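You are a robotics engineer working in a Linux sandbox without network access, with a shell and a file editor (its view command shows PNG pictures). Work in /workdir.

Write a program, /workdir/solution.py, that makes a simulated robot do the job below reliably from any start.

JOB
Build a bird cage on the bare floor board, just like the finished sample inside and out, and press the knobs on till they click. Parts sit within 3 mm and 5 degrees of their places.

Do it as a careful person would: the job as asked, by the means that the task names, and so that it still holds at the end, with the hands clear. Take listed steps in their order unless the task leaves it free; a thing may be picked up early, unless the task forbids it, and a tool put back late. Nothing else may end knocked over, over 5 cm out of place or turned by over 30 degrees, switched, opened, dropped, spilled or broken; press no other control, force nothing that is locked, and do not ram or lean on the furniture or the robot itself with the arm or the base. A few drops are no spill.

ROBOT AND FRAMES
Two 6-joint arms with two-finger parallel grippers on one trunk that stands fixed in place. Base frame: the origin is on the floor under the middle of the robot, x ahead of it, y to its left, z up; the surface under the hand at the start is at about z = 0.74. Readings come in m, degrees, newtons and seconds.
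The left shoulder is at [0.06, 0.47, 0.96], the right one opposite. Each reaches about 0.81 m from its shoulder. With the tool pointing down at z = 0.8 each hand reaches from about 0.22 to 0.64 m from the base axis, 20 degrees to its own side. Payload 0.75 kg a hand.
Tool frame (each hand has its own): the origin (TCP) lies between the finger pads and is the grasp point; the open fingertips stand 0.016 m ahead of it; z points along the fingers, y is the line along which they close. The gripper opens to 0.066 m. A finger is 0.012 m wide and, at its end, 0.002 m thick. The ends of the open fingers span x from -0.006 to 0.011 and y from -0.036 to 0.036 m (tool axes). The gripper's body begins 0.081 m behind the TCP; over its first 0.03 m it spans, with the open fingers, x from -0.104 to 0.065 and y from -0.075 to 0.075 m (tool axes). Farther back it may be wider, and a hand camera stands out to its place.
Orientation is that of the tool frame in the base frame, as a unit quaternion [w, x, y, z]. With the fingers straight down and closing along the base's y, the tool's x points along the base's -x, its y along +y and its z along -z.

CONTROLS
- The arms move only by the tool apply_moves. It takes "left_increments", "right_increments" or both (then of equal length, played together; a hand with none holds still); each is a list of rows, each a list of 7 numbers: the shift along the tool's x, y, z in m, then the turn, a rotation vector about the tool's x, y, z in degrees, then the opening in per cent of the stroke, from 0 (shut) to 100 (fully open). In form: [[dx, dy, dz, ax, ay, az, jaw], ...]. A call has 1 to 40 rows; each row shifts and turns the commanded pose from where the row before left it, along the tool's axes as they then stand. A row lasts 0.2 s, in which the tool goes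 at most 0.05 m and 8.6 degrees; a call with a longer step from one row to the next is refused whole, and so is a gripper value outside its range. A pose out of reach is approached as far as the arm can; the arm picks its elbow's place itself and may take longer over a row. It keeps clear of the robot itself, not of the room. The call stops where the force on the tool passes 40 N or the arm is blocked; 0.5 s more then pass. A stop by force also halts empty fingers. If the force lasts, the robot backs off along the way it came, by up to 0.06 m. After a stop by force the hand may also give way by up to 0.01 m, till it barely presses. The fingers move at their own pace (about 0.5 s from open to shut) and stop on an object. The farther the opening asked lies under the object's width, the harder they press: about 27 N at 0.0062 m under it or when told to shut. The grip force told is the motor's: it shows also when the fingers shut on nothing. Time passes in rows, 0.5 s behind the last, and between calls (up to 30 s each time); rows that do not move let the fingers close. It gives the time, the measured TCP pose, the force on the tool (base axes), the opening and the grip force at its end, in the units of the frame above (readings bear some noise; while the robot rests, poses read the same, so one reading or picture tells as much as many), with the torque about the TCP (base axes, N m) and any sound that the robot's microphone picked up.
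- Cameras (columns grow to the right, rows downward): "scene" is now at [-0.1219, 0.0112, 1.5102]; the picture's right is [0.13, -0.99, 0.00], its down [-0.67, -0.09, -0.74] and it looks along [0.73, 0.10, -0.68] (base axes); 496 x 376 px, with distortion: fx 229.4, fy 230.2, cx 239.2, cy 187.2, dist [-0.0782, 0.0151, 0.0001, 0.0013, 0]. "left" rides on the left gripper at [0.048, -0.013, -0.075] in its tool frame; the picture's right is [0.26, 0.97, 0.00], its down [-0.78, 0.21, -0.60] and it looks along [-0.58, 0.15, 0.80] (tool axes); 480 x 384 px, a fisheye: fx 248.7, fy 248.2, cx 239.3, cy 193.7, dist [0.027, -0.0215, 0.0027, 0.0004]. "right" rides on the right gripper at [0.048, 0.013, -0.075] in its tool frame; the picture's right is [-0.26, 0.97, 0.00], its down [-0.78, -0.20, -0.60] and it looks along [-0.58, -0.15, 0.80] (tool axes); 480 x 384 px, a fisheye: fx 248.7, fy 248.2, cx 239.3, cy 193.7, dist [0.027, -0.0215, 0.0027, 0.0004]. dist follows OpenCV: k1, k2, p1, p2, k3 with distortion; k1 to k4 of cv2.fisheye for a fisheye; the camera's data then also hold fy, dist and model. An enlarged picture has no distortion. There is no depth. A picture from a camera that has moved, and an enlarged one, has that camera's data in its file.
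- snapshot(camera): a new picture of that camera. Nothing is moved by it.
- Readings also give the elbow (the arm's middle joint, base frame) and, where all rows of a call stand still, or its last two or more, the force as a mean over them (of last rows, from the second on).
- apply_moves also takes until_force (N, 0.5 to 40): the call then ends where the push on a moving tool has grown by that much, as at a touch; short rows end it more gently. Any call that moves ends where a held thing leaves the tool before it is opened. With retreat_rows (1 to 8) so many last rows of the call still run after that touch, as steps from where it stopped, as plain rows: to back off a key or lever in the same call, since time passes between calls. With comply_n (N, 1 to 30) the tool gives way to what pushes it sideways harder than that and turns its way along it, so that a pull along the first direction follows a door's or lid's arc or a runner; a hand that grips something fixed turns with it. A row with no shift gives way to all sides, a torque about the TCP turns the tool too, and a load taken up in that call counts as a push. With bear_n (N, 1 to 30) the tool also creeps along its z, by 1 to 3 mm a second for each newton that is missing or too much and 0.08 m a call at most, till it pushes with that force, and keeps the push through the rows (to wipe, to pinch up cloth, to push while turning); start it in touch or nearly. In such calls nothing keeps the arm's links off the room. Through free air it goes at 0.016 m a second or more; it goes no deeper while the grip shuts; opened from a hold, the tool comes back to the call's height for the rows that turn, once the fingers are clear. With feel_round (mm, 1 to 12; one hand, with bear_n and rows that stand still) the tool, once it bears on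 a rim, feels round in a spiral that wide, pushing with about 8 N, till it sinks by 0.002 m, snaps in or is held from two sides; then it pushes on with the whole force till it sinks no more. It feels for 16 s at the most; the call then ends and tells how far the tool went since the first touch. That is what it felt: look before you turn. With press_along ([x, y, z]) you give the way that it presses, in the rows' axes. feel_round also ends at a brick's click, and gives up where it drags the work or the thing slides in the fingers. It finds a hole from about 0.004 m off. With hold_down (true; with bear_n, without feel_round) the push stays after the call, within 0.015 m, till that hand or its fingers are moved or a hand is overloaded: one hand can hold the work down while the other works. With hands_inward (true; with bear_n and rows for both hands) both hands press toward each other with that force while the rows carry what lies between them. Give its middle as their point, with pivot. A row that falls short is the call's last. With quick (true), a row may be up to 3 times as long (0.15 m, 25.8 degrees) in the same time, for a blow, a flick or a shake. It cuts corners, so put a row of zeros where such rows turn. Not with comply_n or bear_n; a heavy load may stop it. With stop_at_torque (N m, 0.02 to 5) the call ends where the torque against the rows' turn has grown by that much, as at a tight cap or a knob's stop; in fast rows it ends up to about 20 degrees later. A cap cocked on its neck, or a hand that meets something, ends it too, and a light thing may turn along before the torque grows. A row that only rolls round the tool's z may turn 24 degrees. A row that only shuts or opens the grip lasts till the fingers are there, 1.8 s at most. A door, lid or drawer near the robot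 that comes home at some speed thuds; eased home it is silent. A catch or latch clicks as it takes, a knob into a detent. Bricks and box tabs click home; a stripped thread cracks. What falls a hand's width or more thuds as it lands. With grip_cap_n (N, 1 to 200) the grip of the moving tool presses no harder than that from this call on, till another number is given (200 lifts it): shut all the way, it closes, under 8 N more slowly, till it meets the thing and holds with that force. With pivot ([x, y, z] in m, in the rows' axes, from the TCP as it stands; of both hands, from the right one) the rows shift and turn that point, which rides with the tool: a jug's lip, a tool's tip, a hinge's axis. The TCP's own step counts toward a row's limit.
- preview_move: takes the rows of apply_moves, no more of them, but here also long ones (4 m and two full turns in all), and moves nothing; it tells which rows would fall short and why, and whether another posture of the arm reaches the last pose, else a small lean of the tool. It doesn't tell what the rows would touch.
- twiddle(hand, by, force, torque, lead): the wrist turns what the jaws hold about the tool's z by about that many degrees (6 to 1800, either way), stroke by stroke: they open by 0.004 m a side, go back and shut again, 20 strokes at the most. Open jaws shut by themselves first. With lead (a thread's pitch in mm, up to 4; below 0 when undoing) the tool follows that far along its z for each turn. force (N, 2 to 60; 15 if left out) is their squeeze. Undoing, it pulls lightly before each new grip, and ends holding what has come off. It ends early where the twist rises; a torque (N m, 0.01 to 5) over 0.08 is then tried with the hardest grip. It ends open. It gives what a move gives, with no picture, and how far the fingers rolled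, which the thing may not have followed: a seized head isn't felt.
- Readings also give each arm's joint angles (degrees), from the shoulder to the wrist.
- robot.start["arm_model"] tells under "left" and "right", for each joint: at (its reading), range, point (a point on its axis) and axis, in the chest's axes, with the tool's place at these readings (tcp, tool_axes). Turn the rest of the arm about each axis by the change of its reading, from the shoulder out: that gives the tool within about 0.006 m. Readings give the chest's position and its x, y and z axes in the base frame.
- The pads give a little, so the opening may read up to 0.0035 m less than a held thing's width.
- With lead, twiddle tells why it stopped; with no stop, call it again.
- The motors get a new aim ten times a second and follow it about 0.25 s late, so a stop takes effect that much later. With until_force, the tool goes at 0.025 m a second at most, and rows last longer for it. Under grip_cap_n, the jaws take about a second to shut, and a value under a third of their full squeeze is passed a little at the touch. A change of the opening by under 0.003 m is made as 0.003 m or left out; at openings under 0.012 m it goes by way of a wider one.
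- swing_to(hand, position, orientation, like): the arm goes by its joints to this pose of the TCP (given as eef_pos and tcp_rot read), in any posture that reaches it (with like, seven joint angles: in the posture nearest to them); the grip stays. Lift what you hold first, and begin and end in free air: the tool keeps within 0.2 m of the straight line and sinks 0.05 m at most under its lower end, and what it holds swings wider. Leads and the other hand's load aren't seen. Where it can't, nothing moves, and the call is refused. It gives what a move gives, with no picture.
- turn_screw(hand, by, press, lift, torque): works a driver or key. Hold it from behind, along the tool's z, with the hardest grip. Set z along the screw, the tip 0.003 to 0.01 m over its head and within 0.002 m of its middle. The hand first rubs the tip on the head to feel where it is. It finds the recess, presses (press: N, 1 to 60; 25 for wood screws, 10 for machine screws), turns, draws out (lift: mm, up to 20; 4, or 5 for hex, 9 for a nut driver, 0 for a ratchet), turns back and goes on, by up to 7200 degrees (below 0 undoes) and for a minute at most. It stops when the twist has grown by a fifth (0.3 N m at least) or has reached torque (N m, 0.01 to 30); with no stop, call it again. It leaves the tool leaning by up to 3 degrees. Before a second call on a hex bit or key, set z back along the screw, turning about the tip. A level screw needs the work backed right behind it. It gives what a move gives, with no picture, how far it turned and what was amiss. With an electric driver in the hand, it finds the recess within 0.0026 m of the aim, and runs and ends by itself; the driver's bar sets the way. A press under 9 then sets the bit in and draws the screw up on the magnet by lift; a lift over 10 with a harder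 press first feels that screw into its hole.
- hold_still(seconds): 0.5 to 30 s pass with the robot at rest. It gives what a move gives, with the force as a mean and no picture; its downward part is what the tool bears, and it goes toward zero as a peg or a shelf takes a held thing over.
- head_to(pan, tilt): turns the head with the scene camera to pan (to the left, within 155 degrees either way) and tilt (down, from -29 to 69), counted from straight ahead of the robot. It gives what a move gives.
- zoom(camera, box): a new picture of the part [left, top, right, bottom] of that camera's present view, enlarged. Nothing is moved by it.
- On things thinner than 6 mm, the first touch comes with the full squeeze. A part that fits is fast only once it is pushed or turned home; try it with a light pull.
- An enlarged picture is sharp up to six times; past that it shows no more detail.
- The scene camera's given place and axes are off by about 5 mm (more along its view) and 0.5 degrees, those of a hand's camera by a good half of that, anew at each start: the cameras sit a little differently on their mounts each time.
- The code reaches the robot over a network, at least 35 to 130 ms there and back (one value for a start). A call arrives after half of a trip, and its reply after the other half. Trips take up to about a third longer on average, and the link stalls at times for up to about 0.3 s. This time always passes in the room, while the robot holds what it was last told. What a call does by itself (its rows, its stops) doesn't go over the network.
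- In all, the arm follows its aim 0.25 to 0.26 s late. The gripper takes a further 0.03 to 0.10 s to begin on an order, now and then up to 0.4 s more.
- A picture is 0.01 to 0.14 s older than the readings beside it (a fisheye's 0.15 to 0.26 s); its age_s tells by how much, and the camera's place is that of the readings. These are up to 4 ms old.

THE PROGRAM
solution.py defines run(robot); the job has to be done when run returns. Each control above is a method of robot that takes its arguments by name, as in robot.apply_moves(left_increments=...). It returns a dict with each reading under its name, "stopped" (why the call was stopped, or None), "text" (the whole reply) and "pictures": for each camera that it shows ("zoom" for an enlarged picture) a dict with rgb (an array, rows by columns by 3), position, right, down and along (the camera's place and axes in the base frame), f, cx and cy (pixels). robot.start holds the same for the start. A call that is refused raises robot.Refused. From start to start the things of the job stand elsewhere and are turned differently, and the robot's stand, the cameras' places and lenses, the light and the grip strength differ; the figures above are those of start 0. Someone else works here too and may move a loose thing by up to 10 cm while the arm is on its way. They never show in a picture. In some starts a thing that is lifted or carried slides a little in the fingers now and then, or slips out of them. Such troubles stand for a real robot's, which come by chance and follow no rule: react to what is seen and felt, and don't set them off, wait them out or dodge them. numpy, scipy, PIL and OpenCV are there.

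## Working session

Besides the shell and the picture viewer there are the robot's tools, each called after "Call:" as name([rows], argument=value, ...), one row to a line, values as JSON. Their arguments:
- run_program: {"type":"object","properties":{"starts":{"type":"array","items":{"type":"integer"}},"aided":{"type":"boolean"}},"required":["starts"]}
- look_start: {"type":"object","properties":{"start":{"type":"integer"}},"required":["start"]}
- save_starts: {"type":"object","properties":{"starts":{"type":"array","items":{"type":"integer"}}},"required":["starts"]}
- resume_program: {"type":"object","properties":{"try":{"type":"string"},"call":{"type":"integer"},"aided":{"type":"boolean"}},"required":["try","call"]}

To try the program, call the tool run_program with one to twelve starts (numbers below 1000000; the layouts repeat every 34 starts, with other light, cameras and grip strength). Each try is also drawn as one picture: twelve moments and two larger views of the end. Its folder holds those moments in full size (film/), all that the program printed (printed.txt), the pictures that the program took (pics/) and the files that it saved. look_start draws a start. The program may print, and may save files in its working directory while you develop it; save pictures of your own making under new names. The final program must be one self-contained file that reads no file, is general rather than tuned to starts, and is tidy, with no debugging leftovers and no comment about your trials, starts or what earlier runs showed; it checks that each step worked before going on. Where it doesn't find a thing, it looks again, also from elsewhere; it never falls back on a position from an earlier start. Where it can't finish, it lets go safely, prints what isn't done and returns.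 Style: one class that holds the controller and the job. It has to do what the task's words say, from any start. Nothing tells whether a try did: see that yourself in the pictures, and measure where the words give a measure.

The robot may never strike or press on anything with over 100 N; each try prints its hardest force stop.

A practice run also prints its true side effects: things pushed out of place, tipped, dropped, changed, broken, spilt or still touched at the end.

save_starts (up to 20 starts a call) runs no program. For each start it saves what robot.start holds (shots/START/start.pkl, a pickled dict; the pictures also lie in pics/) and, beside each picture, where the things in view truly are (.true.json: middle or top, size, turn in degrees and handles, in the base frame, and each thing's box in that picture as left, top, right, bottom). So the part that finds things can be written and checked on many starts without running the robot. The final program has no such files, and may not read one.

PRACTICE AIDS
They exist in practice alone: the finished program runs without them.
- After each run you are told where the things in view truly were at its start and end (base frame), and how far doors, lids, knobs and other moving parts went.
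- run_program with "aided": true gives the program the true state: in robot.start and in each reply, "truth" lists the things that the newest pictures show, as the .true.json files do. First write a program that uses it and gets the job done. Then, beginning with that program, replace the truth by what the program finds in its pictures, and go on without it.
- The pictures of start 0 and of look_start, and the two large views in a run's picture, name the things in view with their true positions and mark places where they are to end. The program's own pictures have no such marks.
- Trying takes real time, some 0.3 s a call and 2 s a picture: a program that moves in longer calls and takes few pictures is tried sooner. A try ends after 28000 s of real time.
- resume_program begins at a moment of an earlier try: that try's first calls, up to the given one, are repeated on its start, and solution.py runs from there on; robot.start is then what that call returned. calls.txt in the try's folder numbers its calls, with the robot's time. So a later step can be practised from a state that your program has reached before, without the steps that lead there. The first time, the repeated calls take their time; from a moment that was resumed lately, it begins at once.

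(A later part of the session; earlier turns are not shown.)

```bash
cd /workdir && cat src/c_vision.py
```

```text
# ---------------------------------------------------------------- fitting shapes to pictures

# Each stuff's hue as (log red/green, log blue/green): over-exposed, pale and deep, and the leeway round these.
HUES = {GREEN: ([(-0.10, -0.12), (-0.17, -0.19), (-0.25, -0.27)], 0.045),
        BROWN: ([(0.17, -0.27), (0.27, -0.17), (0.66, -0.68)], 0.07),
        PALE: ([(-0.02, -0.25), (0.17, -0.40), (0.22, -0.65)], 0.07),
        RED: ([(0.35, -0.11), (0.72, -0.14), (1.08, -0.28)], 0.10),
        TEAL: ([(-0.25, -0.06), (-0.45, -0.09), (-0.70, -0.10)], 0.07),
        DARK: ([(-0.04, -0.10), (-0.04, -0.10), (-0.04, 0.04)], 0.09)}
TABLE_HUE = np.array([-0.20, -0.22])


def hue_distances():
    """A table of how many leeways each hue lies from each stuff, for plain and for over-exposed pixels."""
    grid = np.stack(np.meshgrid(*[np.arange(-128, 128) / 80] * 2, indexing="ij"), -1)
    table = np.zeros((2, 256, 256, 8), np.float32)
    for stuff, (corners, leeway) in HUES.items():
        washed, plain = [np.linalg.norm(grid[:, :, None] - np.linspace(a, b, 16), axis=-1).min(-1) / leeway
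                         for a, b in zip(corners, corners[1:])]
        table[0, ..., stuff], table[1, ..., stuff] = plain, np.minimum(plain, washed)
    return table


HUE_DISTANCES = hue_distances()


def lens_pose(lens):
    axes = Rotation.from_matrix(np.array([lens["right"], lens["down"], lens["along"]], float).T)
    return pose(lens["position"], axes.as_matrix())


def project(lens, points):
    """Pixels of points that are given in the camera's frame."""
    x, y, z = np.atleast_2d(points).T
    k = lens.get("dist")
    if lens.get("model") == "fisheye":
        r = np.hypot(x, y) + 1e-12
        t = np.arctan2(r, z)
        gain = t * (1 + k[0] * t ** 2 + k[1] * t ** 4 + k[2] * t ** 6 + k[3] * t ** 8) / r
        x, y = x * gain, y * gain
    else:
        x, y = x / np.maximum(z, 1e-3), y / np.maximum(z, 1e-3)
        if lens.get("model") == "radial":
            r = x * x + y * y
            gain = 1 + k[0] * r + k[1] * r * r
            x, y = (x * gain + 2 * k[2] * x * y + k[3] * (r + 2 * x * x),
                    y * gain + k[2] * (r + 2 * y * y) + 2 * k[3] * x * y)
    return np.stack([lens["f"] * x + lens["cx"], lens.get("fy", lens["f"]) * y + lens["cy"]], 1)


def sight_lines(view, uv):
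    """The rays through pixels, in the base frame."""
    lens = view.lens
    matrix = np.array([[lens["f"], 0, lens["cx"]], [0, lens.get("fy", lens["f"]), lens["cy"]], [0, 0, 1]])
    undo = cv2.fisheye.undistortPoints if lens.get("model") == "fisheye" else cv2.undistortPoints
    plain = undo(np.asarray(uv, float).reshape(-1, 1, 2), matrix, np.array(lens.get("dist", np.zeros(4)), float))
    return unit(np.c_[plain.reshape(-1, 2), np.ones(len(plain))]) @ world(view.camera)[:3, :3].T


def pixels(view, points):
    return project(view.lens, apply(inv(world(view.camera)), np.atleast_2d(points)))


def hues(colours):
    logs = np.log(colours + 4.0)
    return logs[..., [0, 2]] - logs[..., 1:2]


def likeness(colours, tint):
    """How well each colour goes with each stuff, from 0 to 1, along a new last axis."""
    level = colours.max(-1)
    index = np.clip(np.rint((hues(colours) - tint) * 80) + 128, 0, 255).astype(int)
    far = HUE_DISTANCES[(level > 235).astype(int), index[..., 0], index[..., 1]] / (0.9 + 12 / (level[..., None] + 8))
    like = 1 / (1 + np.square(far * far / 4))
    like[..., DARK] *= level < 150
    return like


def colour_cast(view):
    """How the table's hue in a picture differs from the usual one; None if too little of it shows."""
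    colours = cv2.blur(view.rgb, (5, 5))[2::6, 2::6]
    rows, columns = np.indices(colours.shape[:2]) * 6 + 2
    rays, eye = sight_lines(view, np.c_[columns.ravel(), rows.ravel()]), world(view.camera)[:3, 3]
    spots = eye + rays * ((TABLE_Z - eye[2]) / np.minimum(rays[:, 2:], -0.01))
    colours = colours.reshape(-1, 3)
    hue = hues(colours)
    table = (np.abs(spots[:, 0] - 0.55) < 0.25) & (np.abs(spots[:, 1]) < 0.5) & (np.abs(colours[:, 1] - 140) < 90)
    table &= (hue[:, 0] < -0.04) & (hue[:, 1] < -0.08) & (hue.sum(1) < -0.24) & (hue.sum(1) > -0.65)
    return np.median(hue[table], 0) - TABLE_HUE if table.sum() > 100 else None


def table_edge(view):
    """The table's front edge, as the line that gives x from y."""
    xs, ys = np.arange(0.17, 0.6, 0.003), np.arange(-0.36, 0.4, 0.008)
    spots = np.array([(x, y, TABLE_Z - 0.025) for y in ys for x in xs])
    uv = pixels(view, spots).reshape(len(ys), len(xs), 2).astype(np.float32)
    green = likeness(cv2.remap(view.rgb, uv, None, cv2.INTER_LINEAR), view.camera.tint)[..., GREEN] > 0.4
    fronts = xs[ndimage.binary_opening(green, np.ones((3, 5))).argmax(1)]
    half = len(ys) // 2
    slope = np.median((fronts[-half:] - fronts[:half]) / (ys[-half:] - ys[:half]))
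    return np.poly1d([slope, np.median(fronts - slope * ys)])


def cast(things, eye, rays):
    """What rays from the eye meet first: depth, stuff, tone, normal and the thing's number."""
    depth = np.where(rays[:, 2] < -0.05, (TABLE_Z - eye[2]) / np.minimum(rays[:, 2], -0.05), 9.0) + 0.02
    stuff, tone = np.full(len(rays), ANY), np.ones(len(rays))
    normal, owner = np.tile(UP, (len(rays), 1)), np.full(len(rays), -1)
    for number, thing in enumerate(things):
        T = world(thing)
        start, ways = (eye - T[:3, 3]) @ T[:3, :3], rays @ T[:3, :3]
        for part in thing.shape.pieces:
            towards = part.middle - start
            outside = towards @ towards - part.half @ part.half
            near = ways @ towards > (np.sqrt(outside) if outside > 0 else -9)
            near = np.flatnonzero(near & (owner == number) if part.cut else near)
            if not len(near):
                continue
            slope = ways[near] @ part.planes[:, :3].T + 1e-15
            reach = -(part.planes[:, :3] @ start + part.planes[:, 3]) / slope
            ins, outs = np.where(slope < 0, reach, -np.inf), np.where(slope > 0, reach, np.inf)
            enter, leave = ins.max(1), outs.min(1)
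            if part.cut:
                hit = (enter < depth[near] + 1e-6) & (depth[near] < leave)
                found, faces = leave[hit], -part.planes[outs[hit].argmin(1), :3]
            else:
                hit = (enter < leave) & (enter > 0) & (enter < depth[near])
                found, faces = enter[hit], part.planes[ins[hit].argmax(1), :3]
            hit = near[hit]
            depth[hit], normal[hit], owner[hit] = found, faces @ T[:3, :3].T, number
            stuff[hit], tone[hit] = part.stuff, part.tone
    return SimpleNamespace(depth=depth, stuff=stuff, tone=tone * (1 + 0.25 * normal[:, 2]), normal=normal, owner=owner)


def outline(view, thing, gap):
    """Points along a thing's edges that face the camera, some pixels apart, with the edges' directions."""
    T = world(thing)
    eye = apply(inv(T), world(view.camera)[:3, 3])
    ends = []
    for part in thing.shape.pieces:
        a, b, first, second = part.edges.transpose(1, 0, 2)
        facing = [np.sum(n * (eye - a), 1) > 0 for n in (first, second)]
        sharp = (np.sum(first * second, 1) < 0.8) & (part.stuff != DARK)
        shows = sharp if part.cut else (facing[0] != facing[1]) | (sharp & facing[0])
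        ends.append(part.edges[shows & (part.stuff != ROUGH), :2])
    a, b = np.concatenate(ends).transpose(1, 0, 2)
    ray = (a + b) / 2 - eye
    span = np.minimum(length(np.cross(b - a, ray)) / np.sum(ray * ray, 1) * view.lens["f"], 1500)
    total = np.cumsum(span)
    along = np.arange(gap / 2, span.sum(), gap)
    edge = np.searchsorted(total, along)
    part = (total[edge] - along) / span[edge]
    return apply(T, a[edge] + (b - a)[edge] * part[:, None]), unit(b - a)[edge] @ T[:3, :3].T


def in_picture(view, points, margin=4):
    eye = world(view.camera)
    uv = pixels(view, points)
    inside = np.all((uv > margin) & (uv < np.array(view.rgb.shape[1::-1]) - 1 - margin), 1)
    return inside & (unit(points - eye[:3, 3]) @ eye[:3, 2] > 0.5)


def edge_marks(view, things, targets, most=600):
    """The targets' edge points that ought to show in the picture, with the stuff on either side of each."""
    eye = world(view.camera)[:3, 3]
    found = []
    for number, thing in enumerate(targets):
        points, ways = outline(view, thing, 3.0)
        keep = np.flatnonzero(in_picture(view, points)) if len(points) else np.zeros(0, int)
        keep = keep[::1 + len(keep) // most]
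        found.append((points[keep], ways[keep], np.full(len(keep), number)))
    points, ways, target = map(np.concatenate, zip(*found))
    if not len(points):
        return None
    depth, across, uv = length(points - eye), unit(np.cross(points - eye, ways)), pixels(view, points)
    tangent = unit(pixels(view, points + 1e-5 * ways) - uv)
    normal = tangent[:, ::-1] * (1, -1)
    gain = np.sum((pixels(view, points + 1e-5 * across) - uv) * normal, 1) / 1e-5
    step = across / np.where(np.abs(gain) < 1, 1, gain)[:, None]
    beside = np.concatenate([points - 1.5 * step, points + 1.5 * step, points - 1e-5 * across, points + 1e-5 * across])
    hits = cast(things, eye, unit(beside - eye))
    left, right, inner, outer = [SimpleNamespace(**{key: value[k * len(points):(k + 1) * len(points)]
                                                    for key, value in vars(hits).items()}) for k in range(4)]
    seen = (np.abs(inner.depth - depth) < 0.0015) | (np.abs(outer.depth - depth) < 0.0015)
    seen &= np.minimum(inner.depth, outer.depth) > depth - 0.0015
    same, contrast = left.stuff == right.stuff, np.log(right.tone / left.tone)
    seen &= ~same | (np.sum(left.normal * right.normal, 1) < 0.8) | (np.abs(contrast) > 0.2) \
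        | (np.abs(left.depth - right.depth) > 0.02)
    seen &= np.minimum(left.stuff, right.stuff) < DARK
    for side in (left, right):
        seen &= (side.stuff != ROUGH) | (side.depth > depth + 0.01)
    if not seen.any():
        return None
    sides = np.stack([left.stuff, right.stuff])[:, seen] % ROUGH
    sides[(sides == TEAL) & (sides[::-1] == BROWN)] = ANY  # the glossy cup mirrors the board
    return SimpleNamespace(view=view, points=points[seen], push=(across * gain[:, None])[seen], uv=uv[seen],
                           tangent=tangent[seen], normal=normal[seen], target=target[seen], contrast=contrast[seen],
                           sides=sides)


def find_edges(marks, reach):
    """Score each pixel within reach across each mark as the edge that the mark stands for."""
    view, rows = marks.view, np.arange(len(marks.uv))
    offsets = np.arange(-reach - 3, reach + 4)
    line = marks.uv[:, None] + offsets[:, None] * marks.normal[:, None]
    profile = sum(cv2.remap(view.rgb, (line + k * marks.tangent[:, None]).astype(np.float32), None, cv2.INTER_LINEAR,
                            borderMode=cv2.BORDER_REPLICATE) for k in (-1.3, 0, 1.3)) / 3
    change = (profile[:, 2:] - profile[:, :-2]) / (profile[:, 2:] + profile[:, :-2] + 50).mean(2, keepdims=True)
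    light = change.mean(2)
    strength = np.sqrt(light ** 2 + 3 * change.var(2))
    before, peak, after = strength[:, 1:-3], strength[:, 2:-2], strength[:, 3:-1]
    score = np.clip((peak - 0.012) / (peak + 0.03), 0, 1) * (peak >= before) * (peak > after)
    like, same = likeness(profile, view.camera.tint), (marks.sides[0] == marks.sides[1])[:, None]
    for own, rival, window in ((*marks.sides, slice(1, -5)), (*marks.sides[::-1], slice(5, -1))):
        unlike = 1 - np.where(rival == DARK, 0.5, 0.8)[:, None] * like[rows, :, rival] * ~same
        score *= np.where((own == ANY)[:, None], unlike, like[rows, :, own])[:, window]
    wrong_way = (light[:, 2:-2] * marks.contrast[:, None] < 0) & (np.abs(marks.contrast[:, None]) > 0.25)
    marks.score = score * np.where(same, np.where(wrong_way, 0.15, 0.6), 1.0)
    marks.place = offsets[3:-3] + 0.5 * (after - before) / np.maximum(2 * peak - after - before, 1e-6) * (score > 0)


def sensitivity(belief, marks, targets):
    """Pixels that each mark moves across its edge for each of the belief's entries."""
    rates = np.hstack([marks.push, np.cross(marks.points, marks.push)])
    out, camera = np.zeros((len(rates), len(belief.cov))), leverage(belief, marks.view.camera)
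    for number, thing in enumerate(targets):
        out[marks.target == number] = rates[marks.target == number] @ (leverage(belief, thing) - camera)
    return out


def best_guess(J, score, chance):
    """The step, within the deviations, that lays most marks on edges: a narrowing random search."""
    reach = score.shape[1] // 2
    pick = chance.permutation(len(J))[:350]
    J, score = J[pick], score[pick]
    size, axes = np.linalg.svd(J / np.sqrt(len(J)), full_matrices=False)[1:]
    axes, size = axes[size > 0.5][:9].T, size[size > 0.5][:9]
    if not len(size):
        return np.zeros(J.shape[1])
    moves, rows = (J @ axes).astype(np.float32), np.arange(len(J)) * (2 * reach + 3)
    tries, blur = 1.3 * chance.standard_normal((2500, len(size))), max(size.max() / 4, 1.0)
    tries[0] = 0
    while True:
        width = int(2 * blur)
        kernel = -0.5 * (np.arange(-width, width + 1)[None] / blur) ** 2
        field = np.exp(ndimage.grey_dilation(np.log(score + 1e-4), structure=kernel, mode="constant", cval=-9))
        field = np.pad(field, ((0, 0), (1, 1))).ravel()
        at = np.clip(np.rint(tries.astype(np.float32) @ moves.T).astype(int) + reach + 1, 0, 2 * reach + 2)
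        best = tries[np.argsort(0.002 * np.sum(tries ** 2, 1) - field[rows + at].mean(1))[:25]]
        if blur <= 0.8:
            return axes @ best[0]
        jitter = chance.standard_normal((1000, len(size))) * np.minimum(blur / size, 0.7)
        tries = np.vstack([best, np.tile(best, (40, 1)) + jitter * chance.uniform(0.2, 1, (1000, 1))])
        blur = max(blur * 0.65, 0.8)


def shares(marks, targets):
    """Weights that keep one target in one picture from counting for more than some dozens of marks."""
    group = np.concatenate([k * len(targets) + m.target for k, m in enumerate(marks)])
    return np.minimum(1, 40 / np.bincount(group)[group])


def fit(belief, views, things, targets):
    """Update the belief so that the targets' edges lie on those in the pictures; tell how well each one matches."""
    values, axes = np.linalg.eigh(belief.cov)
    root = (axes * np.sqrt(np.abs(values)))[:, values > 1e-13]
    starts = remember(belief)[0]
    past, information = np.zeros(root.shape[1]), np.eye(root.shape[1])
    for stage, blurs in (("search", (1.5, 1.0)), ("wide", (2.5, 1.8, 1.2, 1.0)), ("close", (1.0, 0.8, 0.7, 0.7))):
        marks = [m for m in (edge_marks(view, things, targets) for view in views) if m]
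        if not marks:
            break
        J = np.vstack([sensitivity(belief, m, targets) for m in marks]) @ root
        reach = {"wide": 7, "close": 4}.get(stage) or int(np.clip(3 * np.percentile(length(J), 85), 5, 90))
        for m in marks:
            find_edges(m, reach)
        score, place = np.vstack([m.score for m in marks]), np.vstack([m.place for m in marks])
        step = best_guess(J, score, np.random.default_rng(0)) if stage == "search" else np.zeros(len(past))
        share, rows = shares(marks, targets), np.arange(len(J))
        for blur in blurs:
            nearness = score * np.exp(-0.5 * ((place - (J @ step)[:, None]) / blur) ** 2)
            chosen = nearness.argmax(1)
            weight = nearness[rows, chosen] * share / blur ** 2
            information = J.T @ (J * weight[:, None]) + np.eye(len(past))
            step = np.linalg.solve(information, J.T @ (weight * place[rows, chosen]) - past)
        past = past + step
        for (thing, start), twist in zip(starts, (root @ past).reshape(-1, 6)):
            thing.local = start @ pose(twist[:3], rot(twist[3:]))
    belief.cov = root @ np.linalg.solve(information, root.T)
    hits, target = np.zeros(0), np.zeros(0, int)
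    if marks:
        hits = np.any((score > 0.1) & (np.abs(place - (J @ step)[:, None]) < 1.2), 1)
        target = np.concatenate([m.target for m in marks])
    return SimpleNamespace(match={t.name: hits[target == k].sum() / (np.sum(target == k) + 3) for k, t in enumerate(targets)},
                           count={t.name: np.sum(target == k) for k, t in enumerate(targets)},
                           overall=hits.sum() / (len(hits) + 10), strain=float(length(past)))


def tally(result, things):
    """How many of the things' marks a fit has laid on edges, and how many marks there are."""
    counts = np.array([result.count[thing.name] for thing in things])
    return counts @ [result.match[thing.name] for thing in things], counts.sum()


def fair_match(thing):
    """The share of a thing's edges that has to be found; the glossy cup and a knob in the fingers show few."""
    return {"cup": 0.24, "knob": 0.28}.get(thing.kind, 0.4)


def unexplained(view, things):
    """The picture's likeness to each stuff, but for what the known things and the robot cover."""
    rows, columns = np.indices(view.rgb[::3, ::3].shape[:2]) * 3 + 1
    rays = sight_lines(view, np.c_[columns.ravel(), rows.ravel()])
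    stuff = cast(things, world(view.camera)[:3, 3], rays).stuff.reshape(rows.shape)
    like = likeness(cv2.blur(view.rgb, (2, 2)), view.camera.tint)
    for kind in (BROWN, PALE, RED, TEAL):
        known = np.kron(ndimage.binary_dilation(stuff == kind), np.ones((3, 3), bool))
        like[..., kind] *= 1 - 0.8 * known[:like.shape[0], :like.shape[1]]
    return like


def likely_poses(views, likes, group, starts, freedom, edge, chance, count=4):
    """Poses, the likeliest first and each with its worth, in which a group of things falls on its own colours.

    The group rides on its first thing. Each start pose is moved level onto such a colour in the first view, behind the
    table's edge; the best are then varied along and about those of the base's axes that are free.
    """
    parts = [(part, inv(world(group[0])) @ world(thing)) for thing in group for part in thing.shape.pieces
             if not part.cut and part.stuff != ROUGH]
    areas, stuffs = np.array([(part.area, part.stuff) for part, _ in parts]).T
    weights = areas / np.sqrt((stuffs[:, None] == stuffs) @ areas)
    drawn = [parts[k] for k in chance.choice(len(parts), 160, p=weights / weights.sum())]
    points = np.array([apply(T, chance.dirichlet(np.full(len(part.points), 2 / len(part.points))) @ part.points)
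                       for part, T in drawn])
    stuff, middle, size = np.array([part.stuff for part, _ in drawn]), points.mean(0), np.ptp(points, axis=0).max()
    points, tries, eye = points - middle, starts @ pose(middle), world(views[0].camera)[:3, 3]
    anchors, inside = chance.integers(len(points), size=len(tries)), np.zeros(len(tries), bool)
    for kind in np.unique(stuff):
        (rows, columns), own = np.nonzero(likes[0][..., kind] > 0.5), np.flatnonzero(stuff[anchors] == kind)
        if len(rows):
            rays = sight_lines(views[0], np.c_[columns, rows][chance.integers(len(rows), size=len(own))])
            arms = np.einsum("nij,nj->ni", tries[own, :3, :3], points[anchors[own]])
            reach = (tries[own, 2, 3] + arms[:, 2] - eye[2]) / np.minimum(rays[:, 2], -0.01)
            tries[own, :3, 3] = eye + rays * reach[:, None] - arms
            x, y = tries[own, :2, 3].T
            inside[own] = (x > edge(y) - 0.01) & (x < TABLE_REACH[0]) & (np.abs(y) < TABLE_REACH[1])
    tries, best = tries[inside][:5000], []
    for blur in (0.05, 0.035, 0.02, 0.012, 0.006):
        if not len(tries):
            return []
        spots = (points @ tries[:, :3, :3].transpose(0, 2, 1) + tries[:, None, :3, 3]).reshape(-1, 3)
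        worth = -0.15 * np.abs(tries[:, 2, :3]).min(1)  # things come to rest with one of their axes level
        for view, like in zip(views, likes):
            scale = view.lens["f"] / np.median(length(tries[:, :3, 3] - world(view.camera)[:3, 3]))
            field = np.pad(cv2.GaussianBlur(like, (0, 0), max(blur * size * scale, 0.5)), ((1, 1), (1, 1), (0, 0)))
            u, v = np.clip(np.rint(pixels(view, spots) + 1), 0, np.array(field.shape[1::-1]) - 1).astype(int).T
            worth += field[v, u, np.tile(stuff, len(tries))].reshape(len(tries), -1).mean(1) / len(views)
        best = []
        while len(best) < 3 * count and worth.max() > 0.15:
            best.append((tries[worth.argmax()], worth.max()))
            near = length(tries[:, :3, 3] - best[-1][0][:3, 3]) < 0.15 * size + 0.01
            worth[near & (np.sum(tries[:, :3, :3] * best[-1][0][:3, :3], (1, 2)) > (2.7 if size > 0.05 else -2))] = 0
        tries = np.repeat(np.reshape([T for T, _ in best], (-1, 4, 4)), 150, 0)
        jitter = chance.standard_normal((len(tries), 6)) * np.repeat([size, 2], 3) * blur * freedom
        jitter[::150] = 0
        tries[:, :3, 3] += jitter[:, :3]
        tries[:, :3, :3] = Rotation.from_rotvec(jitter[:, 3:]).as_matrix() @ tries[:, :3, :3] if best else 0
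    return [(T @ pose(-middle), worth) for T, worth in best[:count]]
```

```bash
cd /workdir && cat src/e_move.py src/d_grips.py src/z_dev.py; cat mk.sh final.sh
```

```text
# ---------------------------------------------------------------- the robot at its job

class CageBuilder:
    """Controls the arms and the cameras, and builds the cage. A step that fails raises RuntimeError."""

    def __init__(self, robot):
        self.robot = robot
        self.chance = np.random.default_rng(0)
        self.belief = SimpleNamespace(frames=[], cov=np.zeros((0, 0)))
        self.arms = [self.new_arm("left", -1), self.new_arm("right", 1)]
        self.read(robot.start)
        for arm in self.arms:
            arm.camera = self.new_camera(arm.name, robot.start["pictures"][arm.name], arm.tool)
            arm.bracket = arm.camera.local.copy()
            loosen(self.belief, arm.camera, 5, 0.3)
        self.head = self.edge = self.site = None
        self.stale = True  # whether some thing's place has to be found anew
        self.things = [frame("platform", kind="platform")]  # those whose places are known
        self.kit, self.fallen, self.clicks = [], [], 0
        self.pulls = 0
        self.setbacks = 0  # steps that have failed since a part was last put in its place
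        self.board = self.new_group("board", "board")
        self.sample = self.new_group("board", "sample", DESIGN)
        self.racks = [self.new_group(kind, kind, RACKED[kind]) for kind in RACKED]
        for name in ("roof", "cup", "knob 1", "knob 2", "knob 3", "knob 4"):
            self.new_group(name.split()[0], name)
        self.parts = [thing for thing in self.kit if thing.kind in {kind for kind, *_ in DESIGN}
                      and thing.parent is not self.sample]
        for part in self.parts:
            part.rack, part.racked = part.parent, part.local.copy()
            if part.parent:
                self.seat(part, part.parent, world(part))
        self.places = [frame(kind, flat(*np.multiply(place, MM), yaw), self.board, kind) for kind, place, yaw, _ in DESIGN]
        for place, (*_, symmetry) in zip(self.places, DESIGN):
            place.symmetry, place.part, place.fast, place.tries = symmetry, None, place.kind != "knob", 0

    def new_arm(self, name, side):
        arm = SimpleNamespace(name=name, side=side, signs=np.array([side, 1, 1, side, 1, side]), seats=[], links=[],
                              mount=shift(0.06, -0.47 * side, 0.96), jaw=100.0, squeeze=200, aim=None,
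                              adrift=True, held=None, grip_width=0.0, opening=STROKE, visited=[],
                              drift=np.zeros(6), friction=np.ones(6))
        arm.shoulder = link = frame(name + " shoulder", arm.mount)
        loosen(self.belief, link, 4, 0.35)
        for k, (axis, kind, deviation) in enumerate(zip(JOINT_AXES, LINK_KINDS, JOINT_DOUBT)):
            arm.seats.append(frame(f"{name} joint {k}", parent=link))
            link = frame(f"{name} link {k}", parent=arm.seats[-1], kind=kind)
            loosen(self.belief, link, 0, deviation * np.eye(3)[axis])
            arm.links.append(link)
        arm.tool = frame(name + " hand", TOOL, link, "hand")
        loosen(self.belief, arm.tool, 0.3, 0.06)
        arm.fingers = [frame(f"{name} finger {s}", parent=arm.tool, kind=f"finger {s}") for s in (1, -1)]
        arm.body = [link for link in arm.links if link.shape] + [arm.tool] + arm.fingers
        return arm

    def new_camera(self, name, lens, parent=None):
        camera = frame(name, parent=parent)
        put(camera, lens_pose(lens))
        camera.lens, camera.tint, camera.tints = lens, np.zeros(2), []
        self.view_of(camera, lens)
        return camera

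    def new_group(self, kind, name, riders=()):
        """A thing that rests on the table, with others that ride on it; its place is still unknown."""
        lead = frame(name, RESTS[kind], kind=kind)
        self.kit += [lead] + [frame(f"{sort} {k + 1} of the {name}", flat(*np.multiply(place, MM), yaw), lead, sort)
                              for k, (sort, place, yaw, *_) in enumerate(riders)]
        return lead

    def group_of(self, lead):
        return [lead] + [thing for thing in self.kit if thing is not lead and rides_on(thing, lead)]

    def other(self, arm):
        return self.arms[arm is self.arms[0]]

    # ------------------------------------------------------------ readings

    def call(self, control, **arguments):
        reply = getattr(self.robot, control)(**arguments)
        if "left_eef_pos" in reply:
            self.read(reply)
        return reply

    def read(self, reply):
        for arm in self.arms:
            arm.joints = np.delete(reply[arm.name + "_joint angles"], 2) * arm.signs
            turn = Rotation.from_quat(np.roll(reply[arm.name + "_tcp_rot"], -1)).as_matrix()
            self.refine_joints(arm, pose(reply[arm.name + "_eef_pos"], turn), 0.05)
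            arm.width = reply[arm.name + "_gripper_width"]
            for finger, side in zip(arm.fingers, (1, -1)):
                finger.local = shift(0, side * arm.width / 2)

    @staticmethod
    def refine_joints(arm, tool, degrees):
        """Make the rounded joint readings agree with a reading of the tool's pose that is good to so many degrees."""
        links = chain(arm.mount, arm.joints)
        weight = 1 / np.repeat([0.1 * MM, degrees * DEG], 3)
        rates = joint_rates(links, tool[:3, 3]) * DEG * weight[:, None]
        arm.joints = arm.joints + np.linalg.solve(rates.T @ rates + np.eye(6) / 0.04 ** 2,
                                                  rates.T @ (weight * difference(tool, links[6])))
        for seat, link, axis, angle in zip(arm.seats, LINKS, JOINT_AXES, arm.joints):
            seat.local = link @ about(axis, angle)

    @staticmethod
    def offsets(arm):
        """How far the joints truly stand from their readings."""
        return rotvec(np.array([link.local for link in arm.links]))[np.arange(6), JOINT_AXES] / DEG

    def links_at(self, arm, joints):
        return chain(world(arm.shoulder), joints + self.offsets(arm))

    def joints_for(self, arm, tools):
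        return wrap(postures(world(arm.shoulder), tools) - self.offsets(arm))

    # ------------------------------------------------------------ room to move

    def obstacles(self, arm, but=(), other_arm=True):
        things = self.things + (self.other(arm).body if other_arm else [])
        return boxes_of([thing for thing in things if thing is not arm.held and thing not in but])

    def arm_boxes(self, arm, joints, width=None):
        """The boxes of the arm and its hand for each set of joint angles."""
        links = self.links_at(arm, joints)
        width = np.broadcast_to(max(arm.width, arm.jaw * STROKE / 100) if width is None else width, len(links))
        carriers = [links[:, k] for k, kind in enumerate(LINK_KINDS) if kind] + [links[:, 6]]
        for side in (1, -1):
            carriers.append(links[:, 6].copy())
            carriers[-1][:, :3, 3] += side * width[:, None] / 2 * links[:, 6, :3, 1]
        poses = np.concatenate([T[:, None] @ part.shape.middles for T, part in zip(carriers, arm.body)], 1)
        return poses, np.concatenate([part.shape.halves for part in arm.body])

    def gaps(self, arm, joints, obstacles, width=None, enough=0.04):
        return least_gaps(*self.arm_boxes(arm, joints, width), obstacles, True, enough)

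    def loaded_gaps(self, arm, joints, obstacles):
        gaps = self.gaps(arm, joints, obstacles)
        if arm.held:
            poses = self.links_at(arm, joints)[:, 6:] @ arm.held.local @ arm.held.shape.middles
            gaps = np.minimum(gaps, least_gaps(poses, arm.held.shape.halves, obstacles))
        return gaps

    def exits(self, arm, joints):
        """Joint angles that lead up and out of a posture."""
        T = self.links_at(arm, joints)[6]
        tools = [shift(z=up) @ T @ shift(z=-back) for up in (0.03, 0.07, 0.12, 0.18, 0.25) for back in (0, 0.06)]
        lifted = self.joints_for(arm, np.array(tools))[:, int(joints[4] < 0)]
        raised = joints - np.outer((8, 16, 24, 34), (0, 1, -0.5, 0, 0, 0))
        return np.vstack([lifted[np.isfinite(awkwardness(lifted))], raised])

    def route(self, arm, goal, margin=0.02):
        """Joint angles to pass through on a free way to the goal, from a random road map that is checked lazily."""
        obstacles, ends = self.obstacles(arm), np.array([arm.joints, goal])
        end_gaps = self.loaded_gaps(arm, ends, obstacles)
        ups = self.links_at(arm, ends)[:, 6, 2, :3]
        steady = 0.8 if arm.held and arm.held.kind in ("cup", "roof") else 0

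        def free(joints):
            away = length((joints[:, None] - ends) * JOINT_SWEEP)
            need = np.minimum(margin, (np.minimum(end_gaps - 0.003, end_gaps / 2) + 0.08 * np.maximum(away - 0.03, 0)).min(1))
            tools = self.links_at(arm, joints)[:, 6]
            level = (tools[:, 2, :3] @ ups.T).max(1) > steady * ups[0] @ ups[1]
            return (self.loaded_gaps(arm, joints, obstacles) >= need) & level & (tools[:, 0, 3] > 0.12)

        exits = [self.exits(arm, joints) for joints in ends]
        nodes, blocked, clear = ends, {}, set()
        for count, spread in ((0, 0), (40, 0.3), (80, 0.7), (120, 1.4)):
            first, last = [side[self.chance.integers(len(side), size=count)] for side in exits]
            more = first + np.clip(self.chance.uniform(-0.3, 1.3, (count, 1)), 0, 1) * (last - first)
            more += spread * self.chance.uniform(0, 1, (count, 1)) * (
                self.chance.standard_normal((count, 6)) * (18, 16, 22, 14, 16, 16) + (0, -16, 6, 0, 0, 0))
            more = np.vstack([more, *exits]) if count and len(nodes) == 2 else more
            more = more[np.isfinite(awkwardness(more))]
            nodes = np.vstack([nodes, more[free(more)]]) if len(more) else nodes
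            spans = length((nodes[:, None] - nodes) * JOINT_SWEEP)
            cost = spans + 0.06 + sum(nearness(nodes * JOINT_SWEEP, spot * JOINT_SWEEP) for spot in blocked.values())
            for _ in range(1 + count // 2):
                for i, j in blocked:
                    cost[i, j] = cost[j, i] = 0
                before, way = dijkstra(cost, indices=1, return_predecessors=True)[1], [0]
                if before[0] < 0:
                    break
                while way[-1] != 1:
                    way.append(before[way[-1]])
                for i, j in zip(way, way[1:]):
                    if (i, j) not in clear:
                        steps = np.linspace(nodes[i], nodes[j], 3 + int(spans[i, j] / 0.012))
                        hits = steps[~free(steps)]
                        if len(hits):
                            blocked[i, j] = hits[len(hits) // 2]
                            cost += nearness(nodes * JOINT_SWEEP, blocked[i, j] * JOINT_SWEEP)
                            break
                        clear.add((i, j))
                else:
                    return nodes[way]
        return None

    # ------------------------------------------------------------ moving

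    def paced(self, arm, knots, pace):
        """Joint angles for each row along the knots, easing in and out; a pace of 1 is about 0.15 m/s."""
        tools = self.links_at(arm, knots)[:, 6]
        turns = length(rotvec(inv(tools[:-1]) @ tools[1:])) / DEG
        steps = np.max([length(np.diff(tools[:, :3, 3], axis=0)) / 0.03, turns / 5.5,
                        np.abs(np.diff(knots, axis=0)).max(1) / 7], axis=0)
        total = np.r_[0, np.cumsum(steps + 1e-9)]
        count = int(1.2 * total[-1] / pace) + 2
        speed = np.minimum(np.minimum(np.arange(count) + 1, count - np.arange(count) - 0.5), 3.5)
        return np.stack([np.interp(np.cumsum(speed) / speed.sum() * total[-1], total, q) for q in knots.T], 1)

    def drive(self, arm, path, force=(0, 0, 0), touching=False):
        """Command joint angles row by row, ahead of them by their lag; with a force, so that the tool pushes so."""
        rows, steps = [], np.diff(np.vstack([arm.joints, path]), axis=0)
        for k, (joints, direction) in enumerate(zip(path, np.sign(steps) * (np.abs(steps).sum(0) > LEAST_TURNS))):
            links = chain(arm.mount, joints)
            rates = joint_rates(links, links[6, :3, 3])
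            torques = gravity_torques(links) - (k + 1) / len(path) * np.dot(force, rates[:3])
            band = SOFTNESS[1] + SOFTNESS[2] * np.abs(torques)
            command = joints - SOFTNESS[0] * torques + direction * band * arm.friction
            start, goal = arm.aim, nudged(chain(arm.mount, command)[6], -arm.drift)
            twist = difference(goal, start)
            count = 1 + int(max(length(twist[:3]) / 0.049, length(twist[3:]) / DEG / 8.4))
            for part in np.arange(1, count + 1) / count:
                row = inv(arm.aim) @ between(start, goal, part)
                rows.append([*row[:3, 3].tolist(), *(rotvec(row) / DEG).tolist(), arm.jaw])
                arm.aim = arm.aim @ row
        stopped = self.send(arm, rows)
        errors = (arm.joints - path[-1]) * np.abs(direction)
        if not touching and not stopped and np.abs(errors).max() < 2:
            most = np.repeat([2 * MM, 0.45 * DEG], 3)
            arm.drift += (0.1 if self.parked(arm) else 0.27) * np.clip(rates @ errors * DEG, -most, most)
            arm.friction = np.clip(arm.friction - 0.03 * np.clip(errors, -0.45, 0.45) * direction / band, 0.6, 1.6)
        return stopped

    def send(self, arm, rows, **options):
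        """Run rows, and tell whether they were stopped; the commanded pose is then no longer known well."""
        for first in range(0, len(rows), 40):
            reply = self.call("apply_moves", **{arm.name + "_increments": rows[first:first + 40]}, **options)
            self.clicks += any(sound in reply["text"].partition("heard")[2] for sound in ("snap", "click"))
            if reply["stopped"]:
                arm.aim, arm.adrift = chain(arm.mount, arm.joints)[6], True
                break
        loosen(self.belief, arm.tool, 0.08, 0.02)
        if arm.held and (arm.width < 0.3 * arm.grip_width or "left the tool" in str(reply["stopped"])):
            part, arm.held = arm.held, None
            self.lose(part)
            raise RuntimeError(f"the {part.name} has slipped out of the fingers")
        return bool(reply["stopped"])

    def swing(self, arm, joints):
        """Go to joint angles by the robot's own joint move, after which the commanded pose is known."""
        T = chain(arm.mount, joints)[6]
        turn = np.roll(Rotation.from_matrix(T[:3, :3]).as_quat(), 1)
        try:
            self.call("swing_to", hand=arm.name, position=T[:3, 3].tolist(), orientation=turn.tolist(),
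                      like=np.insert(joints * arm.signs, 2, 0).tolist())
        except self.robot.Refused as refusal:
            raise RuntimeError(f"the {arm.name} arm can't swing: {refusal}") from refusal
        arm.aim, arm.adrift = T, False

    def travel(self, arm, goal):
        """Go through free air to the joint angles."""
        for _ in range(3):
            if arm.adrift and self.loaded_gaps(arm, arm.joints[None], self.obstacles(arm))[0] > 0.02:
< truncated lines 263-330 >
... hover=26, depth=0, drop=0):
    """A thing's grips: at points, closing across each azimuth, leaning by each tilt, and either way round.

    The middle of the pads comes to the point, or with by_tips the lower corner of the fingertips. In mm: the thing's
    width there, how much wider the jaws open, how much nearer to the fingertips than usual it is held, how far it is
    lifted when taken, how high over its place it is first held, how deep it goes in, and how far it slides home by its
    own weight.
    """
    tools, costs = [], []
    for point, upright, azimuth, tilt, roll in itertools.product(points, uprights, azimuths, tilts, (0, 180)):
        turn = about(2, azimuth) @ about(1, 180 - tilt) @ about(2, roll)
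        middle = FINGERTIP[apply(turn, FINGERTIP)[:, 2].argmin()] if by_tips else PINCH + UP * shallow * MM
        tools.append(pose(np.multiply(point, MM)) @ upright @ turn @ pose(-middle))
        costs.append(cost(point, azimuth, tilt) if tilt > 0 or roll == 0 else np.inf)
    tools, costs = np.array(tools), np.array(costs)
    own = SHAPES[kind].middles, SHAPES[kind].halves
    free = least_gaps(tools[:, None] @ SHAPES["hand"].middles, SHAPES["hand"].halves, own, table=False) > 0.006
    free &= np.isfinite(costs)
    return SimpleNamespace(width=width * MM, opening=(width + spare) * MM, squeeze=squeeze, depth=depth * MM,
                           lift=lift * MM, hover=hover * MM, drop=drop * MM, by_tips=by_tips, tools=tools[free],
                           costs=costs[free])


def leaning(best, leeway):
    return lambda point, azimuth, tilt: ((tilt - best) / leeway) ** 2


def perch_cost(point, azimuth, tilt):
    """The fingers straddle the perch's bar, or else reach in under it from the side."""
    under = point[2] < 50
    return (tilt / 90) ** 2 + 0.7 * under if azimuth % 180 or (under and tilt >= 45) else np.inf


def wall_handlings(kind, half, offsets):
    """A wall is held by its top rail, and let go in its grooves before it is home: held lower down, its corners would
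    lever the posts over. Lying flat, it has to be taken by a stile, which is a weak grip."""
    return {kind: handling(kind, 6, 18, [(x, 0, 141) for x in offsets], (0, 180), range(0, 71, 10),
                           lambda point, azimuth, tilt: (point[0] / 55) ** 2 + (tilt / 70) ** 2,
                           lift=46, hover=12, depth=POST_HEIGHT, drop=55),
            "lying " + kind: handling(kind, 12, 6, [(x, 0, z) for x in (6 - half, half - 6) for z in (52, 97)], (90, 270),
                                      range(0, 46, 15), lambda point, azimuth, tilt: 8 + (tilt / 30) ** 2,
                                      [about(0, a) @ shift(z=-1.6 * MM) for a in (90, -90)], by_tips=True)}


def hand_boxes(tools, width):
    """The boxes of a hand with its fingers so wide apart, for each pose of the tool."""
    parts = [(SHAPES["hand"], 0), (SHAPES["finger 1"], width / 2), (SHAPES["finger -1"], -width / 2)]
    return (tools[:, None] @ np.concatenate([shift(y=y) @ part.middles for part, y in parts]),
            np.concatenate([part.halves for part, _ in parts]))


def hand_gaps(grip, how, others, other_how):
    """The least gap between a hand at a grip and one at each of the other grips, as they open and back off in turn."""
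    def states(tools, way):
        return [hand_boxes(tools @ shift(z=z), width) for z, width in
                ((0, way.width), (0, way.opening), (-BACK_OFF / 3, way.opening))]

    ours, theirs = [heaped(*boxes) for boxes in states(grip[None], how)], states(others, other_how)
    return np.min([least_gaps(*theirs[j], ours[i], False, 0.02) for i, j in ((0, 0), (0, 1), (0, 2), (1, 0), (2, 0))], 0)


def cheapest(plans):
    return min(plans, key=lambda plan: plan.cost, default=SimpleNamespace(cost=np.inf))


HANDLING = {
    "perch": handling("perch", 11, 22, [(0, 0, 56), (0, 0, 28)], range(0, 360, 90), range(0, 91, 15), perch_cost,
                      lift=40, depth=TENON),
    "cup": handling("cup", 38, 22, [(0, 0, 26)], ALL_ROUND, range(0, 61, 15), leaning(0, 60), squeeze=10, depth=RECESS_DEPTH),
    "post": handling("post", 20, 16, [(0, 0, z) for z in (132, 105, 70)], range(0, 360, 90), range(15, 91, 15),
                     lambda point, azimuth, tilt: ((tilt - 40) / 80) ** 2 + 0.5 * (point[2] < 100), lift=40,
                     depth=TENON),
    "roof": handling("roof", 23, 24, [(0, 0, 27)], ALL_ROUND, range(0, 61, 15), leaning(0, 60), depth=PEG_TOP - POST_HEIGHT),
    "knob": handling("knob", 21, 20, [(0, 0, 13)], range(0, 360, 90), range(0, 121, 10), leaning(45, 80), shallow=5,
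                     hover=16, depth=16),
    **wall_handlings("short wall", 62, range(-40, 41, 20)),
    **wall_handlings("long wall", 102, range(-75, 76, 25)),
    **wall_handlings("door wall", 102, range(-75, 76, 25)),
    # A part that is only to be laid down elsewhere, or handed to the other arm, may be taken in more ways.
    "lying knob": handling("knob", 24.5, 23.5, [(0, 0, 13)], ALL_ROUND, range(0, 71, 14), uprights=[about(1, -90)], shallow=5,
                           cost=lambda point, azimuth, tilt: (tilt / 80) ** 2 + abs(wrap(azimuth, 180)) / 60),
    "upturned knob": handling("knob", 21, 20, [(0, 0, 13)], range(0, 360, 45), range(120, 181, 15), leaning(150, 80), shallow=5),
    "lying cup": handling("cup", 38, 22, [(0, 0, 8)], ALL_ROUND, range(75, 181, 15), leaning(150, 90), squeeze=10),
    "lying post": handling("post", 20, 16, [(0, 0, z) for z in (25, 75, 125)], range(0, 360, 90), range(30, 151, 15),
                           leaning(90, 80), shallow=5),
    "lying perch": handling("perch", 11, 18, [(0, 0, 24)], (0, 180), range(45, 151, 15), leaning(90, 80), shallow=6),
    "pressed knob": handling("knob", 6, 0, [(0, 0, KNOB_LENGTH - 0.5)], ALL_ROUND, range(8, 70, 10), leaning(15, 40),
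                             by_tips=True, lift=5),
    # The board is dragged by the strip beside the cup's recess; fingers that spread in the recess can't turn it.
    "board": handling("board", 55, 10, [(97.5, 0, 0)], (90, 270), range(0, 51, 10), leaning(0, 40), shallow=2.5),
    "hooked board": handling("board", 30, -24, [(*RECESS, -3)], ALL_ROUND, range(0, 46, 15), leaning(0, 35), shallow=6),
    "wall rack": handling("wall rack", 16, 20, [(x, y, 16) for x in (-45, 45) for y in (-115, -70, -35, 0)], (90, 270),
                          range(0, 61, 15), leaning(15, 60))}
STAGES = (("cup",), ("post", "perch"), ("short wall", "door wall", "long wall"), ("roof",), ("knob",))


def handlings(kind):
    return [HANDLING[name] for name in (kind, "lying " + kind, "upturned " + kind) if name in HANDLING]



import pickle, time, io, base64, zlib, sys
np.set_printoptions(precision=2, suppress=True, linewidth=200)
_fit = fit
LOG = []
VERBOSE = [True]
def short(n): return n.replace(' of the ', '/').replace(' rack', 'R').replace('sample', 'S')
def overlay(view, things, targets, scale=1.5):
    im = cv2.resize(view.lens['rgb'], None, fx=scale, fy=scale, interpolation=cv2.INTER_CUBIC)
    m = edge_marks(view, things, targets, most=1500)
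    if m:
        find_edges(m, 4); ok = ((m.score > .1) & (np.abs(m.place) < 1.3)).any(1)
        for p, o in zip(m.uv, ok):
            c = (p + .5) * scale - .5
            cv2.circle(im, (int(c[0] * 16), int(c[1] * 16)), 12, (0, 255, 255) if o else (255, 0, 255), -1, cv2.LINE_AA, 4)
    return im
def upgrade(d):
    for p in d.parts:
        if not hasattr(p, 'rack'):
            p.rack = next((r for r in d.racks if r.name in p.name), None)
            p.racked = p.rack and flat(*np.multiply(RACKED[p.rack.kind][int(p.name.split(' of ')[0][-1]) - 1][1], MM), 0)
class Dev(CageBuilder):
    n = 0; calls = 0
    def call(self, control, **a):
        r = super().call(control, **a); self.calls += 1; self.last = {k: v for k, v in r.items() if k != 'pictures'}; self.now = r.get('time_s', 0) or getattr(self, 'now', 0)
        for l in r['text'].splitlines():
            if control not in ('zoom', 'snapshot') and not l.startswith(('left_', 'right_', 'time_s', 'chest', 'head pan', 'left joints', 'right joints', 'stops so far', 'stopped in')): print('  TEXT', self.calls, l[:200])
        if r.get('stopped'): print('  STOP', self.calls, control, r['stopped'])
        return r
    def note(self, tag, views, targets, text):
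        self.n += 1
        print(f'  [{self.n}@{self.calls}] {tag}', '+'.join(v.camera.name for v in views), text)
        if not views: return
        ims = [overlay(v, self.scenery(), targets) for v in views]; H = max(i.shape[0] for i in ims)
        cv2.imwrite(f'v{self.n:03d}.jpg', np.hstack([np.pad(i, ((0, H - i.shape[0]), (0, 0), (0, 0))) for i in ims])[..., ::-1], [1, 88])
    def match(self, views, targets, *a, **k):
        before = world(targets[0]).copy(); t = time.process_time()
        r = super().match(views, targets, *a, **k)
        d = difference(world(targets[0]), before)
        self.note('match', views, targets, ('ok ' if r.good else 'BAD ') + ' '.join(f'{short(x.name)}:{r.match[x.name]:.2f}/{r.count[x.name]}' for x in targets[:3]) + f' all {r.overall:.2f} strain {r.strain:.1f} moved {d[:3]/MM} {d[3:]/DEG} {time.process_time()-t:.1f}s')
        return r
    def best_of(self, group, poses, views, *a, **k):
        t = time.process_time(); r = super().best_of(group, poses, views, *a, **k)
        self.note('best_of', views, group, f'{short(group[0].name)} n={len(poses)} worth {r:.2f} at {centre(group[0])/MM} {heading(world(group[0])[:,0]):.0f} {time.process_time()-t:.1f}s')
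        return r
    def drive(self, arm, path, force=(0, 0, 0), touching=False):
        if arm.held and not touching: self.drop_on_way(arm, path)
        j0, aim0 = arm.joints.copy(), arm.aim.copy()
        r = super().drive(arm, path, force, touching)
        LOG.append(dict(arm=arm.name, j0=j0, aim0=aim0, path=path, force=np.array(force), touching=touching, j1=arm.joints.copy(), aim1=arm.aim.copy(), held=arm.held and arm.held.kind, stopped=r, call=self.calls, lag=(arm.drift.copy(), arm.friction.copy()), f=self.last[arm.name + '_force']))
        return r
    def report(self):
        for a in self.arms: print(a.name, 'offsets', self.offsets(a), 'mount', difference(a.camera.local, a.bracket)[:3] / MM, a.friction)
    def dump(self, name):
        r, self.robot = self.robot, None
        for c in [self.head] + [a.camera for a in self.arms]: c.lens = dict(c.lens, rgb=np.zeros_like(c.lens['rgb']))
        pickle.dump(self.__dict__, open(name, 'wb')); self.robot = r
    fails = 0
    def look_round(self):
        if self.head is None: super().look_round()
    def attempt(self, step, *a):
        def traced(*a):
            try: step(*a)
            except ValueError: import traceback; traceback.print_exc(file=sys.stdout); raise
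        return super().attempt(traced, *a)
    dropped = ()
    def drop_on_way(self, arm, path):
        kind = arm.held.kind.split()[-1]
        if kind in DROPS and kind not in self.dropped and len(path) > 12 and self.site is not None:
            self.dropped += (kind,)
            chance = np.random.default_rng(int(abs(arm.joints[0]) * 1000))
            self.drive(arm, path[:int(len(path) * chance.uniform(.15, .95))], touching=True)
            self.drop(arm)
    def drop(self, arm):
        part = arm.held; print('== DROP', part.name, 'at', centre(part) / MM)
        arm.held = None; self.send(arm, [[0.] * 6 + [min(100, (arm.width + .008) / STROKE * 100)]] * 6); self.send(arm, [[0.] * 6 + [arm.jaw]] * 3); self.lose(part)
        raise RuntimeError('dropped for practice')
    def take(self, plan):
        fresh = plan.arm.held is None and self.other(plan.arm).held is None
        super().take(plan); kind = plan.part.kind.split()[-1] + '^'
        if fresh and kind in DROPS and kind not in self.dropped: self.dropped += (kind,); self.drop(plan.arm)
    def guesses(self, part, views):
        t = time.process_time(); r = super().guesses(part, views)
        print(f'  [g@{self.calls}]', short(part.name), '+'.join(v.camera.name for v in views), ' '.join(f'{w:.2f}@{np.rint(apply(T, middle_of(part)) / MM).astype(int)}' for T, w in r[:3]), f'{time.process_time()-t:.1f}s')
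        return r
    def find_fallen(self, part, views):
        super().find_fallen(part, views)
        print(f'== @{self.calls} [{self.n}] fallen', short(part.name), *((centre(part) / MM, 'up', world(part)[2, :3]) if part in self.things else ('not found',)))
    def review(self):
        self.dump(f'ck{self.calls:03d}.pkl'); self.steps -= 1
        if self.steps < 0: raise KeyboardInterrupt
        super().review()
    def recover(self, *a, **k):
        self.fails += 1; self.dump(f'fail{self.calls:03d}.pkl')
        if self.fails > MAXFAIL: raise KeyboardInterrupt
        super().recover(*a, **k)
    def say(self, what, plan):
        g = world(plan.part) @ plan.grip
        print(f'== @{self.calls} t={self.now:.0f} {what} {short(plan.part.name)} {plan.arm.name} cost {plan.cost:.1f} tilt {np.arccos(np.clip(-g[2,2],-1,1))/DEG:.0f}', f'width {plan.how.width/MM:.0f} to {plan.path[-1][:2,3]/MM} {heading(plan.path[-1][:,0]):.0f}' if what == 'pull' else f'to {plan.goal[:3,3]/MM}')
    def fit_part(self, plan): self.say('fit', plan); super().fit_part(plan)
    def hand_over(self, plan):
        plan.goal = plan.onward.start; self.say('pass', plan); super().hand_over(plan)
    def lay_aside(self, plan): self.say('aside', plan); super().lay_aside(plan)
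    def straighten(self, plan): print(f'== @{self.calls} straighten {short(plan.part.name)} {plan.arm.name} {plan.cost:.1f}'); super().straighten(plan)
    def press(self, place): print(f'== @{self.calls} press {place.part.name}'); super().press(place)
    def pull(self, plan): self.say('pull', plan); super().pull(plan)
    def set_jaws(self, arm, width, *a, **k):
        r = super().set_jaws(arm, width, *a, **k)
        if width == 0 or abs(arm.width - width) > .003: print(f'   jaws @{self.calls} {width/MM:.0f} -> {arm.width/MM:.1f}')
        return r
MAXFAIL = 24
#!/bin/bash
# mk.sh [checkpoint] [steps] : dev build
cd /workdir; cat src/[a-h]_*.py src/z_dev.py > solution.py
python3 - "$@" <<'P' >> solution.py
import sys,base64,zlib
a=sys.argv[1:]+['','','']
print('CK=%r'%(base64.b64encode(zlib.compress(open(a[0],'rb').read())).decode() if a[0] not in('','-') else None))
print('STEPS=%s'%(a[1] or 999))
print('DROPS=%r'%a[2].split(','))
P
cat src/run_dev.py >> solution.py; python3 -m py_compile solution.py
#!/bin/bash
# final.sh [out] : tidy build (drops the diagnostic lines)
cd /workdir; out=${1:-solution.py}
python3 - "$out" <<'P'
import glob,re,sys
s=''.join(open(f).read() for f in sorted(glob.glob('src/[a-h]_*.py')))
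s=''.join(l for l in s.splitlines(True) if not l.lstrip().startswith('print("   ') and not l.rstrip().endswith('#DEV'))
s=s.rstrip()+'\n\n\ndef run(robot):\n    CageBuilder(robot).build()\n'
s=re.sub(r'\n{4,}','\n\n\n',s)
open(sys.argv[1],'w').write(s)
P
python3 -m py_compile $out && wc $out
```

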